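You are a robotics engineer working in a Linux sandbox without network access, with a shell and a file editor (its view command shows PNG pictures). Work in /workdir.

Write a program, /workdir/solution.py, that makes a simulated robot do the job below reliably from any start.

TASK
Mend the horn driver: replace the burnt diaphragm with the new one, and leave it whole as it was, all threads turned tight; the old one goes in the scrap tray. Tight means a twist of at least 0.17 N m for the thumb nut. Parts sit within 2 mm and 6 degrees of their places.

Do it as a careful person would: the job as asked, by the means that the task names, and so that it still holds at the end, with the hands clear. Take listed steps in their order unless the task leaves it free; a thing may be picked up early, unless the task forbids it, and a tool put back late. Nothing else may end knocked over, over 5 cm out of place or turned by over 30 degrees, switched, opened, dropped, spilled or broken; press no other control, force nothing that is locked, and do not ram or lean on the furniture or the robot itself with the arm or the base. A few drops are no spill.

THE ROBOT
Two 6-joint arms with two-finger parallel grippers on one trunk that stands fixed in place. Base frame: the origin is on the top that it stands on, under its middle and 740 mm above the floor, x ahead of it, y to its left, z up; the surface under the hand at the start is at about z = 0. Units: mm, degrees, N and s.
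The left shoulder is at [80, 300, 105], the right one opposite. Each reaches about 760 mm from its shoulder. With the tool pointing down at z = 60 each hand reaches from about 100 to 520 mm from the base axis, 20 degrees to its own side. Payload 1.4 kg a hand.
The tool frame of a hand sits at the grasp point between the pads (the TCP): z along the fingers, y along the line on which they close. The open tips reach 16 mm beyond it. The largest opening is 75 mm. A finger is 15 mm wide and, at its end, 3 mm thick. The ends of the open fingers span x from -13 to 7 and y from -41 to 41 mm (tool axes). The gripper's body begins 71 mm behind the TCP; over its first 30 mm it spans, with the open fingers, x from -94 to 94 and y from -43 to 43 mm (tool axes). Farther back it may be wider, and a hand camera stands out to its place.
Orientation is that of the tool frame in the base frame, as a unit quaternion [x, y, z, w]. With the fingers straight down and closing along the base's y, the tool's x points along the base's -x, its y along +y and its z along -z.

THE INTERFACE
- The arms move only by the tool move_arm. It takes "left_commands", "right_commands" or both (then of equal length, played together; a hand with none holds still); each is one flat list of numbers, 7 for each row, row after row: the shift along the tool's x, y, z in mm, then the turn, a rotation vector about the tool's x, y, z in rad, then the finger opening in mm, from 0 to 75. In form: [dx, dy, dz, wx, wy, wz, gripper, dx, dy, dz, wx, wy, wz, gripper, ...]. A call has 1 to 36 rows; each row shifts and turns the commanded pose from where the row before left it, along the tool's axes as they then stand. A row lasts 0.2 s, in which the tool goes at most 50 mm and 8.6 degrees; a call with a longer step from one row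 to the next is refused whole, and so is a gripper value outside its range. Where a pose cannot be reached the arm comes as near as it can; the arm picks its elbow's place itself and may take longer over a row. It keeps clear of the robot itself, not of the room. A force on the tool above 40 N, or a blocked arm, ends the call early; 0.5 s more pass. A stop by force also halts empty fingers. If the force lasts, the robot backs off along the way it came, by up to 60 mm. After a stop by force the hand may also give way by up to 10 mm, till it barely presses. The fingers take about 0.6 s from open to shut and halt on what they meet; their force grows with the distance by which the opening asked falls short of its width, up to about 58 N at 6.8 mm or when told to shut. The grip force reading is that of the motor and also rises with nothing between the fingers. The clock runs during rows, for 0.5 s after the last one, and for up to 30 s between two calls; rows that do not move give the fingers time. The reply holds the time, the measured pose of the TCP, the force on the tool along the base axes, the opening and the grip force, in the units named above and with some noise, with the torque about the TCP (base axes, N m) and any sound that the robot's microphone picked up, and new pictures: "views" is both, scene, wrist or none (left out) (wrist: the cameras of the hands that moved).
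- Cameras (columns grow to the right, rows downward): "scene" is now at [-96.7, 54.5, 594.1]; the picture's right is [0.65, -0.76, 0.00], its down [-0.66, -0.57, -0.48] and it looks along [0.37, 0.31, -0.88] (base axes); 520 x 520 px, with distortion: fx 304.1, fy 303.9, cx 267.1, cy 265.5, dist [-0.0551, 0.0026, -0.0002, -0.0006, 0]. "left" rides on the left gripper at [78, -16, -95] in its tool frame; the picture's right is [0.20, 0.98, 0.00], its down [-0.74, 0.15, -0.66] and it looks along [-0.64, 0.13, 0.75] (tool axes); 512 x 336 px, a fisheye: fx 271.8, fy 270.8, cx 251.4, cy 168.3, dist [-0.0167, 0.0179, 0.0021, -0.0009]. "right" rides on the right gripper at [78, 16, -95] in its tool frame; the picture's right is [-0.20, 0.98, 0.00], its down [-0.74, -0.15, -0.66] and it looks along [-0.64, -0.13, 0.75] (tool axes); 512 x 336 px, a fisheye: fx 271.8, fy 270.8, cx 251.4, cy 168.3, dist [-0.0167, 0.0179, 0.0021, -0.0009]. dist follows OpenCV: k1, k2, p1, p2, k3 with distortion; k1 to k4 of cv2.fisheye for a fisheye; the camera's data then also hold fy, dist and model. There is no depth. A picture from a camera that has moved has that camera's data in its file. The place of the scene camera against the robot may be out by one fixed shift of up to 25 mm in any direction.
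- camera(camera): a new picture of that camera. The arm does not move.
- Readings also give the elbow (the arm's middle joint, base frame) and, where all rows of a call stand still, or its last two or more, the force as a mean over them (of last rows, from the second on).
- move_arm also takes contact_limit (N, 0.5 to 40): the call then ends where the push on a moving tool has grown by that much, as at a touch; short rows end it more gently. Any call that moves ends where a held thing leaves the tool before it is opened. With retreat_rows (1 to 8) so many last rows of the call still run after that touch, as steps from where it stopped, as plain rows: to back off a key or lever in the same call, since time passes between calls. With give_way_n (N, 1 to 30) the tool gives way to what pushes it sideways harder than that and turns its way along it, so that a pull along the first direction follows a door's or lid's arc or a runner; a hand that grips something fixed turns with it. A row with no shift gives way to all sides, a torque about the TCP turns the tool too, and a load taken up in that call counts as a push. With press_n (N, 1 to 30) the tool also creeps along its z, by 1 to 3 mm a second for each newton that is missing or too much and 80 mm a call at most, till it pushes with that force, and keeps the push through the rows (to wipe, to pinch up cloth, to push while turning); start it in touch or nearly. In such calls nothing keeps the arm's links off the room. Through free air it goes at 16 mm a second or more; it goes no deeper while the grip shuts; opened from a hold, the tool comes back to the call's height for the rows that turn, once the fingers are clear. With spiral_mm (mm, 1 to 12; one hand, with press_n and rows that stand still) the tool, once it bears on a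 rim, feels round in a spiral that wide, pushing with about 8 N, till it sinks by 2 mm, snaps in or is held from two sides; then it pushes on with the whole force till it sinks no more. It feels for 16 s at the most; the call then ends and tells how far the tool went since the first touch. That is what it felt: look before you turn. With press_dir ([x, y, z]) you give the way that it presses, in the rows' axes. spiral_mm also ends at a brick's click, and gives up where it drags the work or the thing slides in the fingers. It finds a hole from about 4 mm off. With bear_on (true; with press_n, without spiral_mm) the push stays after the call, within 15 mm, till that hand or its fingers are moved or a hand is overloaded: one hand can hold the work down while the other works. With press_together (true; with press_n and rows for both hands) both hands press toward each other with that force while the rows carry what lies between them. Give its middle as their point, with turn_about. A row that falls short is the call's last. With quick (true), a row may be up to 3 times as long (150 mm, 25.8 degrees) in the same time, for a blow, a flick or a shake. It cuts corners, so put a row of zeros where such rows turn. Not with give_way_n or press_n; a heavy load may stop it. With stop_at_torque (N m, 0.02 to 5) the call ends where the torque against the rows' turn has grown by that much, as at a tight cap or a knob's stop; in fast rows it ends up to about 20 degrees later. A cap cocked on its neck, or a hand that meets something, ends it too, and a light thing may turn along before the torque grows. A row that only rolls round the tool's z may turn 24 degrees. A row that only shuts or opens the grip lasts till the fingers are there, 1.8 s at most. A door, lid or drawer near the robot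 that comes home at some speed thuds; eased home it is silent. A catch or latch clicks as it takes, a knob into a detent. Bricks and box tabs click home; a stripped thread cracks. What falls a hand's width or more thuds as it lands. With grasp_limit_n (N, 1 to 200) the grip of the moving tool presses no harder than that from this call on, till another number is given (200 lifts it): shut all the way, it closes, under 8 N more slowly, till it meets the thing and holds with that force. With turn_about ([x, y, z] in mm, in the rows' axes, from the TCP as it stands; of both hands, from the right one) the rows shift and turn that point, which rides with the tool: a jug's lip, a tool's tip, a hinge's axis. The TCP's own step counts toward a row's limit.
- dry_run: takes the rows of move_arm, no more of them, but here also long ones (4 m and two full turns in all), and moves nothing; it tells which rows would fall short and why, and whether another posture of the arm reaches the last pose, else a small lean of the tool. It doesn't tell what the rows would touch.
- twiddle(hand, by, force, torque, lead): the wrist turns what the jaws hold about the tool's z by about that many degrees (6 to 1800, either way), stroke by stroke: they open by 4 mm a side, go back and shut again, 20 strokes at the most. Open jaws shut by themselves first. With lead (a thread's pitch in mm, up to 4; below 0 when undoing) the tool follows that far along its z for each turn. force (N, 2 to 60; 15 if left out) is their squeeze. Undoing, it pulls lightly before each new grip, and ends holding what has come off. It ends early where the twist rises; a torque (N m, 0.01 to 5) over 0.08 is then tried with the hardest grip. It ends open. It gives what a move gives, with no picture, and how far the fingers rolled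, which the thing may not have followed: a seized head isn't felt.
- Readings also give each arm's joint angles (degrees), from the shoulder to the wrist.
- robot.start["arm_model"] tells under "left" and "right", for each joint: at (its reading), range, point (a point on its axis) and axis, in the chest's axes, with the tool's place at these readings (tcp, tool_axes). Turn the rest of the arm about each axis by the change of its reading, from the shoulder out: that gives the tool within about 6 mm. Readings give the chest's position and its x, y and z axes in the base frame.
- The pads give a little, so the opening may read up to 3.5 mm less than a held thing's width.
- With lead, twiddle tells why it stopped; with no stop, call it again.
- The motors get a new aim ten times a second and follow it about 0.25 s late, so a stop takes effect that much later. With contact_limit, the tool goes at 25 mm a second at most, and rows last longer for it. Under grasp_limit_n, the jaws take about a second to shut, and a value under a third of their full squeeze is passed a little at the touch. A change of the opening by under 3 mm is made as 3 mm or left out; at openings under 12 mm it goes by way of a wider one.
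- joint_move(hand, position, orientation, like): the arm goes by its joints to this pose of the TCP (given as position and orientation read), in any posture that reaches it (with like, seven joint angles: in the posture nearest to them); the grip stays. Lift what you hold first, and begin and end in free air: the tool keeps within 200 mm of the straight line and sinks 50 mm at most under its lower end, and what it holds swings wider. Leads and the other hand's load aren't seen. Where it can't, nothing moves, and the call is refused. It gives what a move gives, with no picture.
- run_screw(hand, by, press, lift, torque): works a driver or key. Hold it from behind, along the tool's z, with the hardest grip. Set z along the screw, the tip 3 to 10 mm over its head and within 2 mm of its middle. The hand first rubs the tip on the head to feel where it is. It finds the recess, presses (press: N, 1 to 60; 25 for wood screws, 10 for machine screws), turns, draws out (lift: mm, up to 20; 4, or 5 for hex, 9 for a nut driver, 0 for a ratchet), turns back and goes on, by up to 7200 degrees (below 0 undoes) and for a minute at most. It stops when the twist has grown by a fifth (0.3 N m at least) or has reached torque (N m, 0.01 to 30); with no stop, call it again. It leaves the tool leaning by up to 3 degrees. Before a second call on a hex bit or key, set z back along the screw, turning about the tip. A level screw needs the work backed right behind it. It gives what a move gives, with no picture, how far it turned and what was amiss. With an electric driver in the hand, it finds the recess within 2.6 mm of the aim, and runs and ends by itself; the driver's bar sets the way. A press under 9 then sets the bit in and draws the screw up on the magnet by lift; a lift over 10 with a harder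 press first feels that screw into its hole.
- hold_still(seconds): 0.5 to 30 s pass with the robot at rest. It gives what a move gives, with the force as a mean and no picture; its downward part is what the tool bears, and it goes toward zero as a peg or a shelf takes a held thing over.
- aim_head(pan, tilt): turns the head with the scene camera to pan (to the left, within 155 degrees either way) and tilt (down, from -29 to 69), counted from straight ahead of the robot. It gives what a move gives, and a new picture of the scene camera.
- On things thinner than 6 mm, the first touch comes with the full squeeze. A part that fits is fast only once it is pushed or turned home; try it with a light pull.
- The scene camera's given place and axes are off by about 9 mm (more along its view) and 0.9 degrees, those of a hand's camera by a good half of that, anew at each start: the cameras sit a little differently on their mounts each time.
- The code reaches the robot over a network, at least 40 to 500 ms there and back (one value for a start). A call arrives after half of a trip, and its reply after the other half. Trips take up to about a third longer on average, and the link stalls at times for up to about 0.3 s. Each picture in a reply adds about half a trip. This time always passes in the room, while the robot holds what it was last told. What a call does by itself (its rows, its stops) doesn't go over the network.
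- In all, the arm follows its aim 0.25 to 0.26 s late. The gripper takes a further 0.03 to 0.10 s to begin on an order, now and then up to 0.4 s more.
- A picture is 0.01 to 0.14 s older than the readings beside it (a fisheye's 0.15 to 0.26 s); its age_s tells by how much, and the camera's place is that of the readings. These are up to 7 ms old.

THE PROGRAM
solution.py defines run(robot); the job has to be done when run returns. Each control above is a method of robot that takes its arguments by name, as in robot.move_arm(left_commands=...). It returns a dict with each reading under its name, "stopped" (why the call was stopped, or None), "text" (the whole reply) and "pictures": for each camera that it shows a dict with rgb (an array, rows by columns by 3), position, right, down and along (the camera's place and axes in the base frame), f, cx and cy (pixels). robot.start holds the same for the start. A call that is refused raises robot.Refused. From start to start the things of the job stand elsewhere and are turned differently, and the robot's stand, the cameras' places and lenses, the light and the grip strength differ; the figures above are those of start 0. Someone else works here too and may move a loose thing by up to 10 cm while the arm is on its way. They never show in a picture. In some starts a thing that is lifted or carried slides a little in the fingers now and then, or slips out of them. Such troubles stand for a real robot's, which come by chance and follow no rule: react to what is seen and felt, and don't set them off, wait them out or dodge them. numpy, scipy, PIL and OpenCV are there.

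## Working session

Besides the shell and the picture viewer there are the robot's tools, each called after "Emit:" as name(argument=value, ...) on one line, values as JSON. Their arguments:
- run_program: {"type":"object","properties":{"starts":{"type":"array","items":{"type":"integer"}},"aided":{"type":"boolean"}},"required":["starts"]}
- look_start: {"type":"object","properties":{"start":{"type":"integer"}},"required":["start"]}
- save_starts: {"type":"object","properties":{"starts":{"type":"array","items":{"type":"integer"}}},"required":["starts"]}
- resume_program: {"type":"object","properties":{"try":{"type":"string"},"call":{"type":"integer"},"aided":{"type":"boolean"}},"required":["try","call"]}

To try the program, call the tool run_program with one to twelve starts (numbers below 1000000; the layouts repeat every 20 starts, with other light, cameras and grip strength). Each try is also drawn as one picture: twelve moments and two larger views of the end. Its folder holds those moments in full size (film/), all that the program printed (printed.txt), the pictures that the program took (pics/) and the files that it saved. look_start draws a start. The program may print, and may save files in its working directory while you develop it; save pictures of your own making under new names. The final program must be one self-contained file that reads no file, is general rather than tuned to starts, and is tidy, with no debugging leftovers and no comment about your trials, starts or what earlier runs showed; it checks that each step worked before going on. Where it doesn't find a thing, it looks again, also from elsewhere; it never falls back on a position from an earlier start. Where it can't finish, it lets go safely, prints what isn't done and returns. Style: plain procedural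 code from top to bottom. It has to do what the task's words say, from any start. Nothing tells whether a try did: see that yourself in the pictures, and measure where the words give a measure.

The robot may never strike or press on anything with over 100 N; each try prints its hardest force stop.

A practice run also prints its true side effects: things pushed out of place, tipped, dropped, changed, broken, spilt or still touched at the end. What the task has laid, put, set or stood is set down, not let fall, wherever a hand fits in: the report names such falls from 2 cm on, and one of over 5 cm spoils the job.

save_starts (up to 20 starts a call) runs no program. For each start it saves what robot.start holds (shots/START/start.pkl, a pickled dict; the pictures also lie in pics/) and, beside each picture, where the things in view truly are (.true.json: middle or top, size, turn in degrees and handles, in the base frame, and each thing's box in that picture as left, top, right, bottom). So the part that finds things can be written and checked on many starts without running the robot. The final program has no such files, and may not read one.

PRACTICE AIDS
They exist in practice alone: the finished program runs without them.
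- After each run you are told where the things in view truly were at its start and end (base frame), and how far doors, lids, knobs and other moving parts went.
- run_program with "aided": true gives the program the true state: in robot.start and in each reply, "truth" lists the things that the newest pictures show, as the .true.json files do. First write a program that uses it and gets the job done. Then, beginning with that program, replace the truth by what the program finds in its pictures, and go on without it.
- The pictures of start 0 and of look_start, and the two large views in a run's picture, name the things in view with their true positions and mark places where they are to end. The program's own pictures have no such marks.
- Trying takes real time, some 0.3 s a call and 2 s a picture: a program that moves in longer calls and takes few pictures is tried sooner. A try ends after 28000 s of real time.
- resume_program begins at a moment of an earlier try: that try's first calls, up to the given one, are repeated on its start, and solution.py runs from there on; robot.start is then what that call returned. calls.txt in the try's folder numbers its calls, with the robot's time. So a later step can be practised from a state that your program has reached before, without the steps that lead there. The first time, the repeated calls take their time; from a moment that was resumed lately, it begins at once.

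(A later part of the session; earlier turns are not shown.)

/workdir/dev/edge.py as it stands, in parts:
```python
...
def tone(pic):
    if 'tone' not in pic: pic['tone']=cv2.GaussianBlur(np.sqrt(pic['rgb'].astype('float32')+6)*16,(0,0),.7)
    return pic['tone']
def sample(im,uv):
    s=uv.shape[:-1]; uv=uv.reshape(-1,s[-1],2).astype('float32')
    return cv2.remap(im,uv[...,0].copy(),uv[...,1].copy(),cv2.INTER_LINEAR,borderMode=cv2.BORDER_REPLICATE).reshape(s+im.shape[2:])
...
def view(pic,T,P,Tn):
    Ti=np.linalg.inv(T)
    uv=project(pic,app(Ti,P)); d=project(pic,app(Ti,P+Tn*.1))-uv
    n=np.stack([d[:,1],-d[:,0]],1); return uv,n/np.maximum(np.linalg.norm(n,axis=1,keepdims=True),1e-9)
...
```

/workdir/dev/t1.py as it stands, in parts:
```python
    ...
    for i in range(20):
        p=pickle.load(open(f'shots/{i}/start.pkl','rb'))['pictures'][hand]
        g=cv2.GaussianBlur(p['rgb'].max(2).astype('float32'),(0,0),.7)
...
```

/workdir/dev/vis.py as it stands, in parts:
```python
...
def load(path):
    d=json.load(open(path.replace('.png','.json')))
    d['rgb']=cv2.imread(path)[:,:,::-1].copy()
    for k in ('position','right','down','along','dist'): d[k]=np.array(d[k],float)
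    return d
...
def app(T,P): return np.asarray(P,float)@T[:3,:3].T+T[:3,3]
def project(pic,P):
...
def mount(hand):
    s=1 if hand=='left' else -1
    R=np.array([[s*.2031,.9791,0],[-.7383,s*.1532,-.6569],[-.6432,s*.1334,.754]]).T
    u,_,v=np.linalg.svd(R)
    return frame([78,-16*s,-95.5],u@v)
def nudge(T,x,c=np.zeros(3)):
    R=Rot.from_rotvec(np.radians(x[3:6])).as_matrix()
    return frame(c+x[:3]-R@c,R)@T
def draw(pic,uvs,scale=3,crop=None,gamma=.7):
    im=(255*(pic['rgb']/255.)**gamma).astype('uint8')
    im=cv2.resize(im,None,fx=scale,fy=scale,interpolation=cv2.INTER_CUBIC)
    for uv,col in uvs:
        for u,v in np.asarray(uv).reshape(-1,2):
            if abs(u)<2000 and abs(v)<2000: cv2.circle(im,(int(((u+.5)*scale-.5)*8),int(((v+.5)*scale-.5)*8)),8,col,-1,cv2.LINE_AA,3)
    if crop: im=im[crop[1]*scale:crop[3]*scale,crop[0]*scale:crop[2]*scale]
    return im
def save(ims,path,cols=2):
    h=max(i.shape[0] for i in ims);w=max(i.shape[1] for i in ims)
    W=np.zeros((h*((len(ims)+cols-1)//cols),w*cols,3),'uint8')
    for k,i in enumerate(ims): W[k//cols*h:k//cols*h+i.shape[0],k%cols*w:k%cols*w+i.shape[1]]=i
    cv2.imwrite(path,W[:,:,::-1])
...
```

View /workdir/pics/a.png

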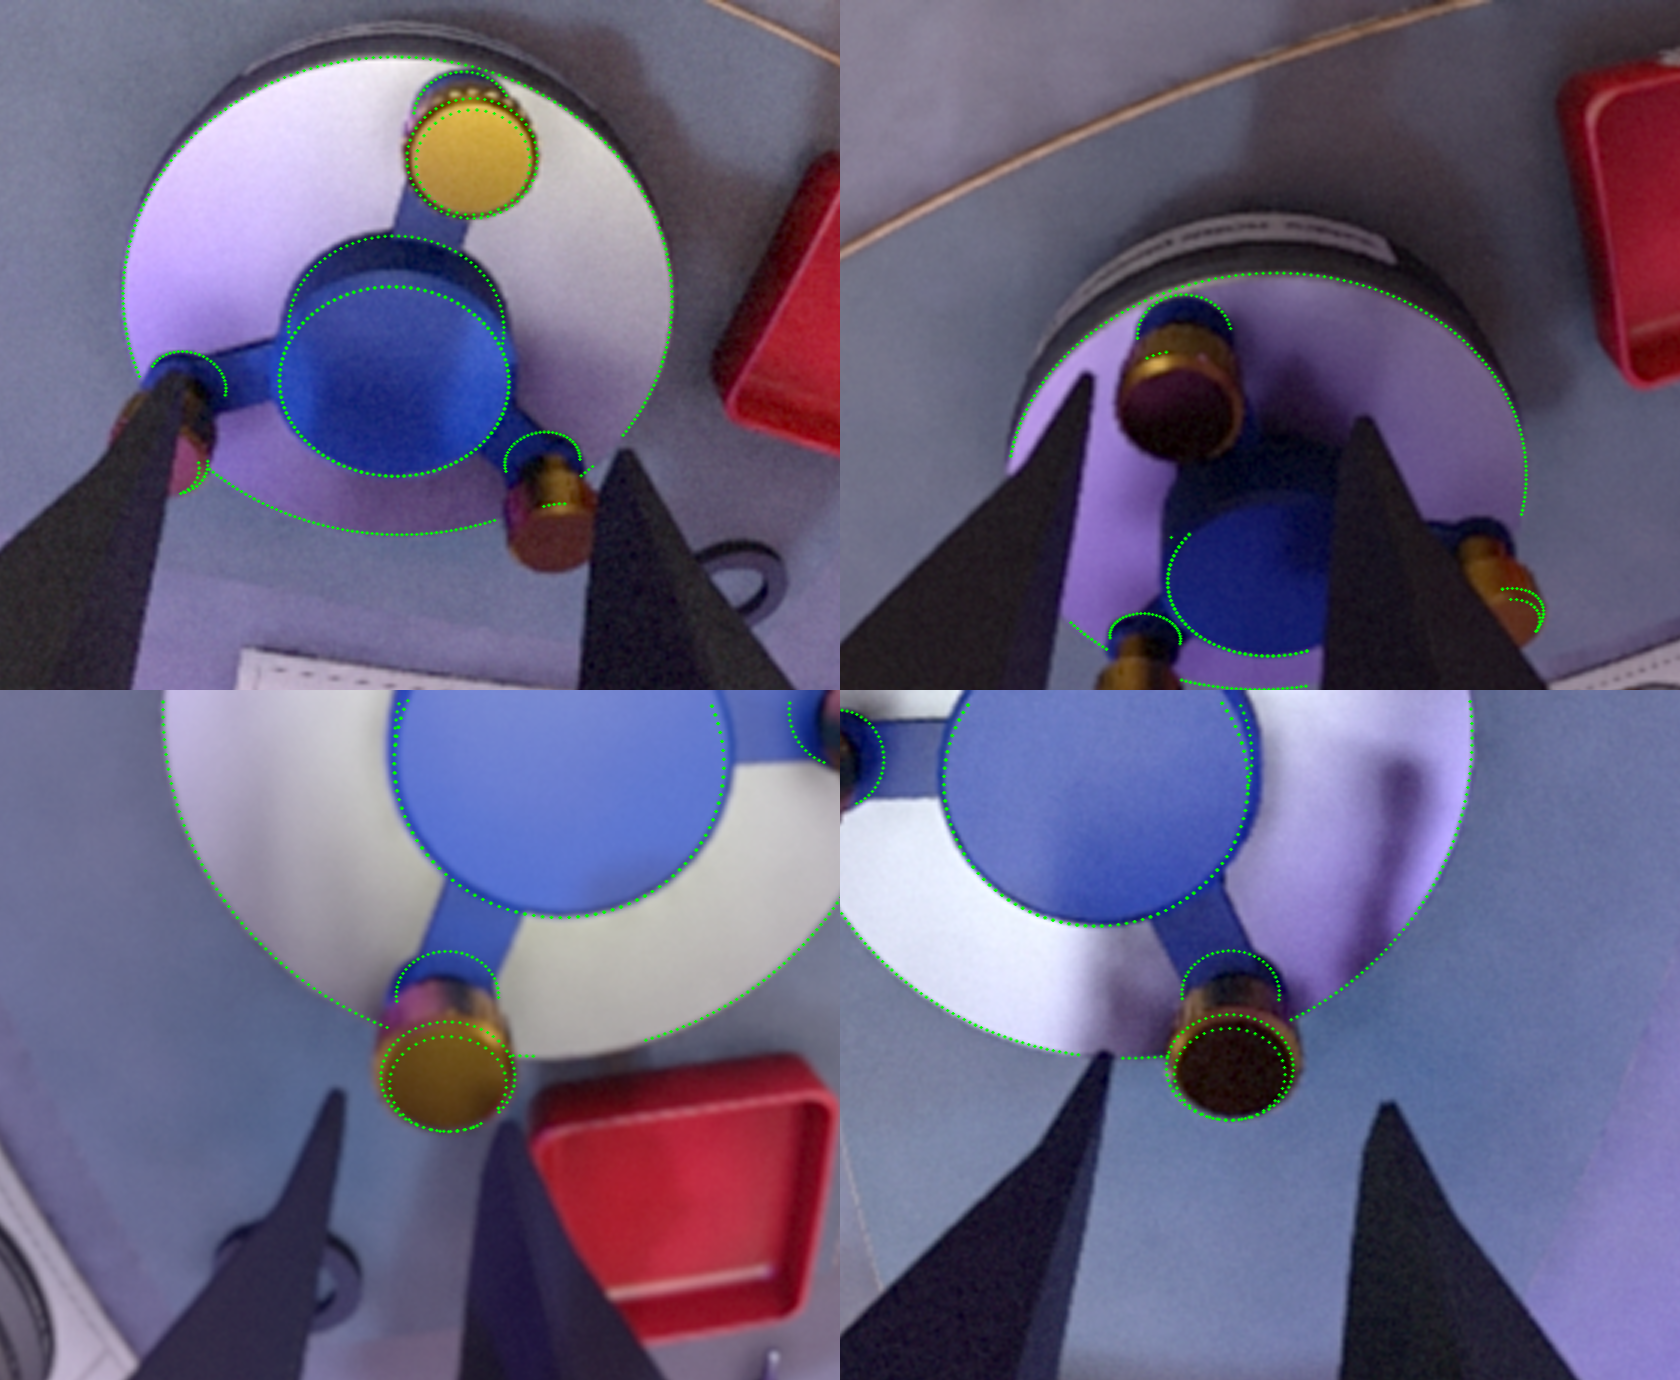

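```bash
cd /workdir; cat > dev/t3.py <<'EOF'
import sys; sys.path.insert(0,'dev')
from edge import *
ims=[]
for st in (0,6):
    log=pickle.load(open(f'runs/005_start{st}/log.pkl','rb'))
    ims.append(draw(log[4]['pictures']['left'],[],4,(330,20,512,200)))
    ims.append(draw(log[5]['pictures']['left'],[],4,(330,130,512,310)))
save(ims,'pics/a.png')
EOF
python3 dev/t3.py
```

```text
(no output)
```

View /workdir/pics/a.png

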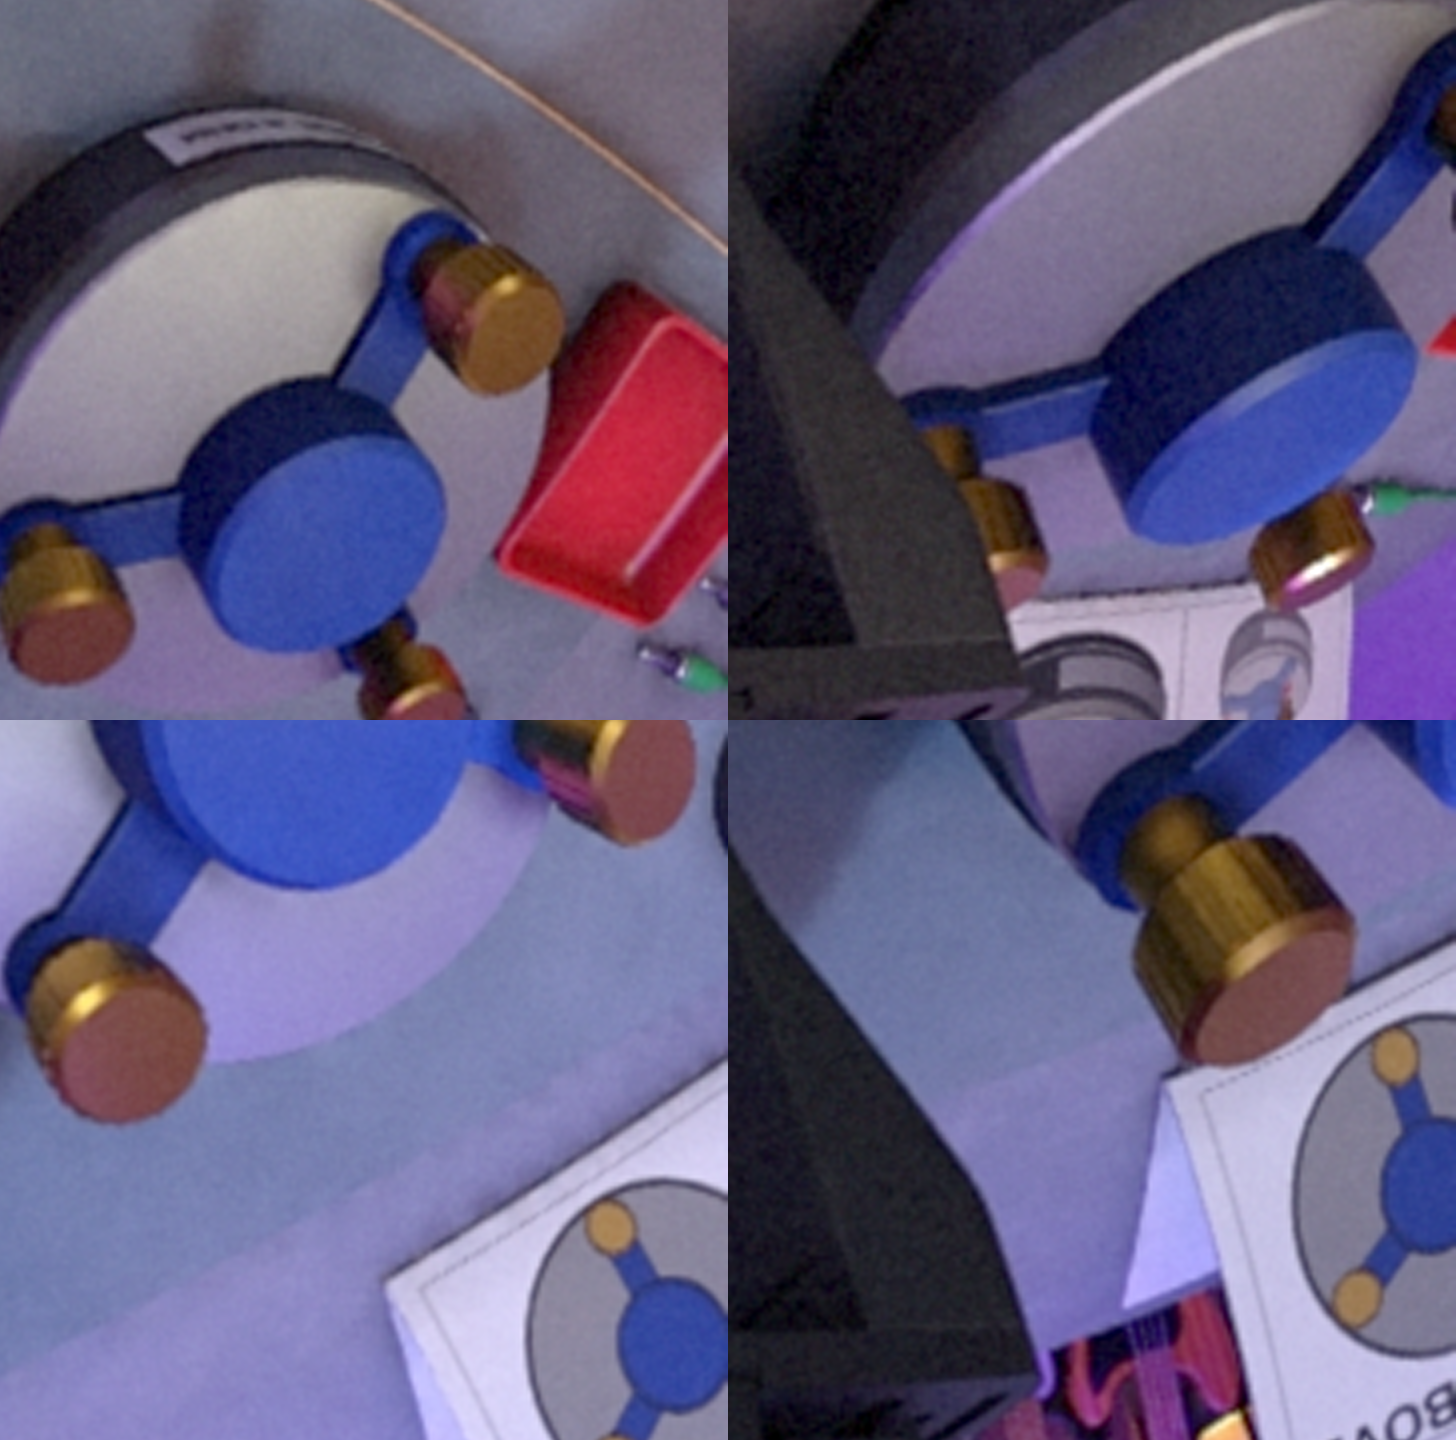

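```bash
cd /workdir; cat > dev/t4.py <<'EOF'
import sys; sys.path.insert(0,'dev')
from edge import *
V0=np.array([[16,24,-45],[7,7,-6],[3,2.5,15.5],[3,0,16],[-7,0,16],[-24,0,-45.]])
def fpts(V,w):
    P=[];Tn=[]
    for s in (1,-1):
        W=V*[1,s,1]+[0,s*w/2,0]
        for a,b,n in zip(W,W[1:],(14,14,2,6,24)):
            t=(np.arange(n)+.5)/n
            P.append(a+t[:,None]*(b-a));Tn.append(np.tile((b-a)/np.linalg.norm(b-a),(n,1))*s)
    return np.vstack(P),np.vstack(Tn)
def pseek(pic,uv,n,reach):
    s=np.arange(-reach-1,reach+1.01,.5); t=np.stack([-n[:,1],n[:,0]],1)
    pr=sum(sample(tone(pic),uv[:,None]+s[None,:,None]*n[:,None]+k*t[:,None]) for k in (-1,0,1)).mean(2)/3
    g=np.maximum(pr[:,2:]-pr[:,:-2],0); s=s[1:-1]
    peak=(g[:,1:-1]>=g[:,2:])&(g[:,1:-1]>g[:,:-2])
    sc=np.where(peak,g[:,1:-1]*np.exp(-.5*(s[1:-1]/(reach*.9))**2),0)
    i=sc.argmax(1)+1; r=np.arange(len(uv))
    a,b,c=g[r,i-1],g[r,i],g[r,i+1]
    return s[i]+.25*(a-c)/np.minimum(a-2*b+c,-1e-6),np.where(sc.max(1)>0,b,0)
groups={}
for i in range(20):
    s=pickle.load(open(f'shots/{i}/start.pkl','rb'))
    for h in ('left','right'): groups[i,h]=[(s['pictures'][h],75.)]
for i in (0,2,4,6):
    for r in pickle.load(open(f'runs/005_start{i}/log.pkl','rb')):
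        for h in ('left','right'):
            if r[h+'_width']>40 and h in r['pictures']: groups[i,h].append((r['pictures'][h],r[h+'_width']))
keys=list(groups);X=np.zeros((len(keys),6));V=V0.copy()
def M(h,x): m=mount(h); return nudge(m,x,m[:3,3])
free=[(0,0),(0,1),(1,0),(1,1),(1,2),(2,1),(3,0),(3,2),(4,0),(4,2),(5,0)]
def mk(v):
    W=V.copy()
    for (a,b),x in zip(free,v): W[a,b]=x
    W[2,0]=W[3,0];W[2,2]=W[3,2]-.5
    return W
from scipy.sparse import lil_matrix
for reach in (16,14,10,7,5,3,2,2):
    ms=[]
    for k,x in zip(keys,X):
        for pic,w in groups[k]:
            P,Tn=fpts(V,w);uv,n=view(pic,M(k[1],x),P,Tn)
            if (n[:14,0].mean()<0): n=-n
            off,st=pseek(pic,uv,n,reach);ms.append((keys.index(k),pic,w,uv+off[:,None]*n,n,np.minimum(st/15,1)))
    def f(p):
        W=mk(p[:len(free)]);x=p[len(free):].reshape(-1,6)
        out=[wt*((project(pic,app(np.linalg.inv(M(keys[i][1],x[i])),fpts(W,w)[0]))-q)*n).sum(1) for i,pic,w,q,n,wt in ms]
        r=np.concatenate(out);c=reach/5;r=np.sign(r)*c*np.sqrt(np.log1p((r/c)**2))
        return np.r_[r,(x/[3,3,3,.3,.3,.3]).ravel()*1.]
    N=120;J=lil_matrix((len(ms)*N+X.size,len(free)+X.size));J[:len(ms)*N,:len(free)]=1
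    for j,m in enumerate(ms): J[j*N:j*N+N,len(free)+6*m[0]:len(free)+6*m[0]+6]=1
    for j in range(X.size): J[len(ms)*N+j,len(free)+j]=1
    s=least_squares(f,np.r_[[V[a] for a in free],X.ravel()],jac_sparsity=J,max_nfev=15,x_scale='jac')
    V=mk(s.x);X=s.x[len(free):].reshape(-1,6);print(reach,np.round(V,1).tolist(),round(np.median(np.abs(s.fun)),3))
print('left',X[::2].mean(0).round(2),X[::2].std(0).round(2));print('right',X[1::2].mean(0).round(2),X[1::2].std(0).round(2));print(X[:14].round(1))
ims=[]
for k,j in [((0,'left'),0),((2,'right'),2),((4,'left'),2),((6,'left'),1)]:
    pic,w=groups[k][j];uv,n=view(pic,M(k[1],X[keys.index(k)]),*fpts(V,w));ims.append(draw(pic,[(uv,(0,255,0))],3,(110,100,390,270)))
save(ims,'pics/a.png')
EOF
time python3 dev/t4.py
```

```text
16 [[11.0, 15.6, -45.0], [12.0, 5.7, -18.4], [7.8, 2.2, 10.6], [7.8, 0.0, 11.1], [-4.2, 0.0, 10.6], [-40.4, 0.0, -45.0]] 0.485
14 [[10.7, 17.0, -45.0], [9.8, 6.7, -17.9], [8.0, 2.5, 11.7], [8.0, 0.0, 12.2], [-4.5, 0.0, 12.4], [-44.6, 0.0, -45.0]] 0.258
10 [[10.7, 17.2, -45.0], [9.6, 6.5, -16.7], [8.0, 2.5, 11.9], [8.0, 0.0, 12.4], [-4.6, 0.0, 12.4], [-44.8, 0.0, -45.0]] 0.256
7 [[10.5, 17.4, -45.0], [9.5, 6.5, -16.5], [8.0, 2.5, 11.9], [8.0, 0.0, 12.4], [-4.7, 0.0, 12.4], [-44.8, 0.0, -45.0]] 0.244
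5 [[10.2, 17.7, -45.0], [9.3, 6.6, -16.3], [8.0, 2.5, 11.9], [8.0, 0.0, 12.4], [-4.7, 0.0, 12.3], [-45.0, 0.0, -45.0]] 0.229
3 [[9.3, 18.6, -45.0], [8.9, 6.8, -15.8], [8.0, 2.5, 11.8], [8.0, 0.0, 12.3], [-4.6, 0.0, 12.2], [-45.5, 0.0, -45.0]] 0.191
2 [[8.6, 19.4, -45.0], [8.4, 7.1, -15.2], [8.0, 2.5, 11.9], [8.0, 0.0, 12.4], [-4.6, 0.0, 12.3], [-46.2, 0.0, -45.0]] 0.151
2 [[8.5, 19.5, -45.0], [8.4, 7.1, -15.0], [8.0, 2.5, 11.9], [8.0, 0.0, 12.4], [-4.5, 0.0, 12.3], [-46.4, 0.0, -45.0]] 0.142
left [-0.1   1.14 -0.14 -0.09  0.   -0.04] [3.86 2.05 4.77 0.19 0.16 0.16]
right [ 0.11  0.11  0.13 -0.17 -0.    0.1 ] [4.09 3.27 4.25 0.23 0.17 0.19]
[[ 3.3 -1.8 -2.6 -0.  -0.3 -0.2]
 [-2.8  1.2 -1.1 -0.2 -0.1 -0.4]
 [ 2.  -0.5  2.9  0.  -0.1 -0.1]
 [ 0.6 -0.6  0.   0.1  0.1 -0.1]
 [ 3.3  1.6 -7.2 -0.3  0.1  0.4]
 [-5.2 -0.   2.  -0.8 -0.6  0.5]
 [ 7.9  1.8 -2.4 -0.2  0.1 -0.1]
 [ 0.6  4.2  5.  -0.2  0.2 -0. ]
 [-2.  -2.7  5.6  0.1  0.  -0.2]
 [-0.8 -3.6  1.  -0.1  0.2  0.2]
 [ 0.4 -1.   6.6 -0.1 -0.2 -0.1]
 [-3.7 -1.4  3.5 -0.2  0.2  0.2]
 [-0.6 -0.8 -4.3  0.2 -0.  -0.1]
 [ 6.8  0.6 -3.5 -0.2  0.  -0.2]]
real	0m27.842s
user	0m27.560s
sys	0m0.272s
```

View /workdir/pics/a.png

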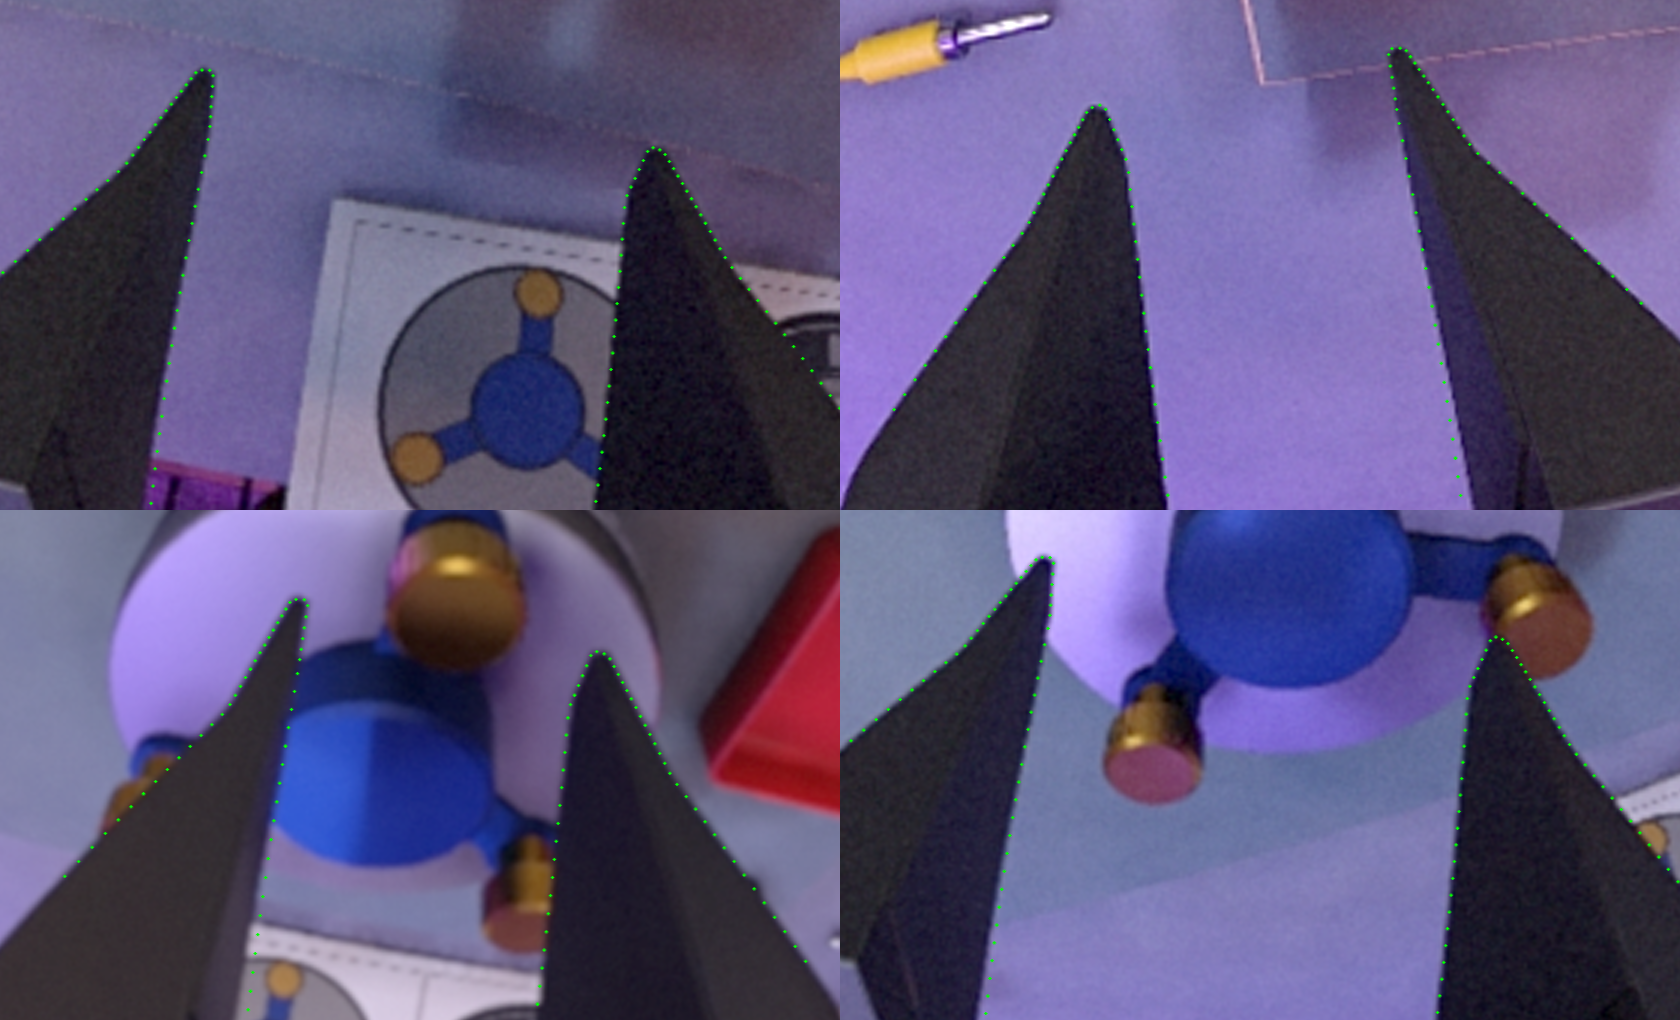

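```bash
cd /workdir; sed -i 's/^V0=.*/V0=np.array([[8.5,19.5,-45],[8.4,7.1,-15],[8,2.5,11.9],[8,0,12.4],[-4.5,0,12.3],[-46.4,0,-45.]])/; s/^free=.*/free=[(0,0),(0,1),(1,0),(1,1),(1,2),(2,1),(3,0),(3,1),(3,2),(4,0),(4,1),(4,2),(5,0),(5,1)]/; s/for reach in (16,14,10,7,5,3,2,2)/for reach in (16,10,5,3,2,2,2)/; s/max_nfev=15/max_nfev=40,tr_options=dict(atol=1e-10,btol=1e-10)/' dev/t4.py; echo "pickle.dump((V,dict(zip(keys,X))),open('dev/fing.pkl','wb'))" >> dev/t4.py; time python3 dev/t4.py | head -10 | tail -5
```

```text
2 [[7.8, 20.2, -45.0], [7.9, 7.4, -14.5], [7.7, 2.6, 12.2], [7.7, -0.0, 12.7], [-5.0, -0.4, 10.5], [-55.3, 2.7, -45.0]] 0.12
2 [[7.8, 20.2, -45.0], [7.9, 7.4, -14.5], [7.7, 2.6, 12.2], [7.7, -0.0, 12.7], [-5.1, -0.4, 10.5], [-55.3, 2.7, -45.0]] 0.121
left [-0.14  1.03 -0.1  -0.14  0.01 -0.01] [3.92 2.12 4.81 0.17 0.17 0.2 ]
right [ 0.14  0.01  0.09 -0.13 -0.01 -0.04] [4.15 3.27 4.26 0.22 0.18 0.21]
[[ 3.5 -2.1 -2.5 -0.1 -0.3 -0.2]
real	0m21.290s
user	0m21.263s
sys	0m0.228s
```

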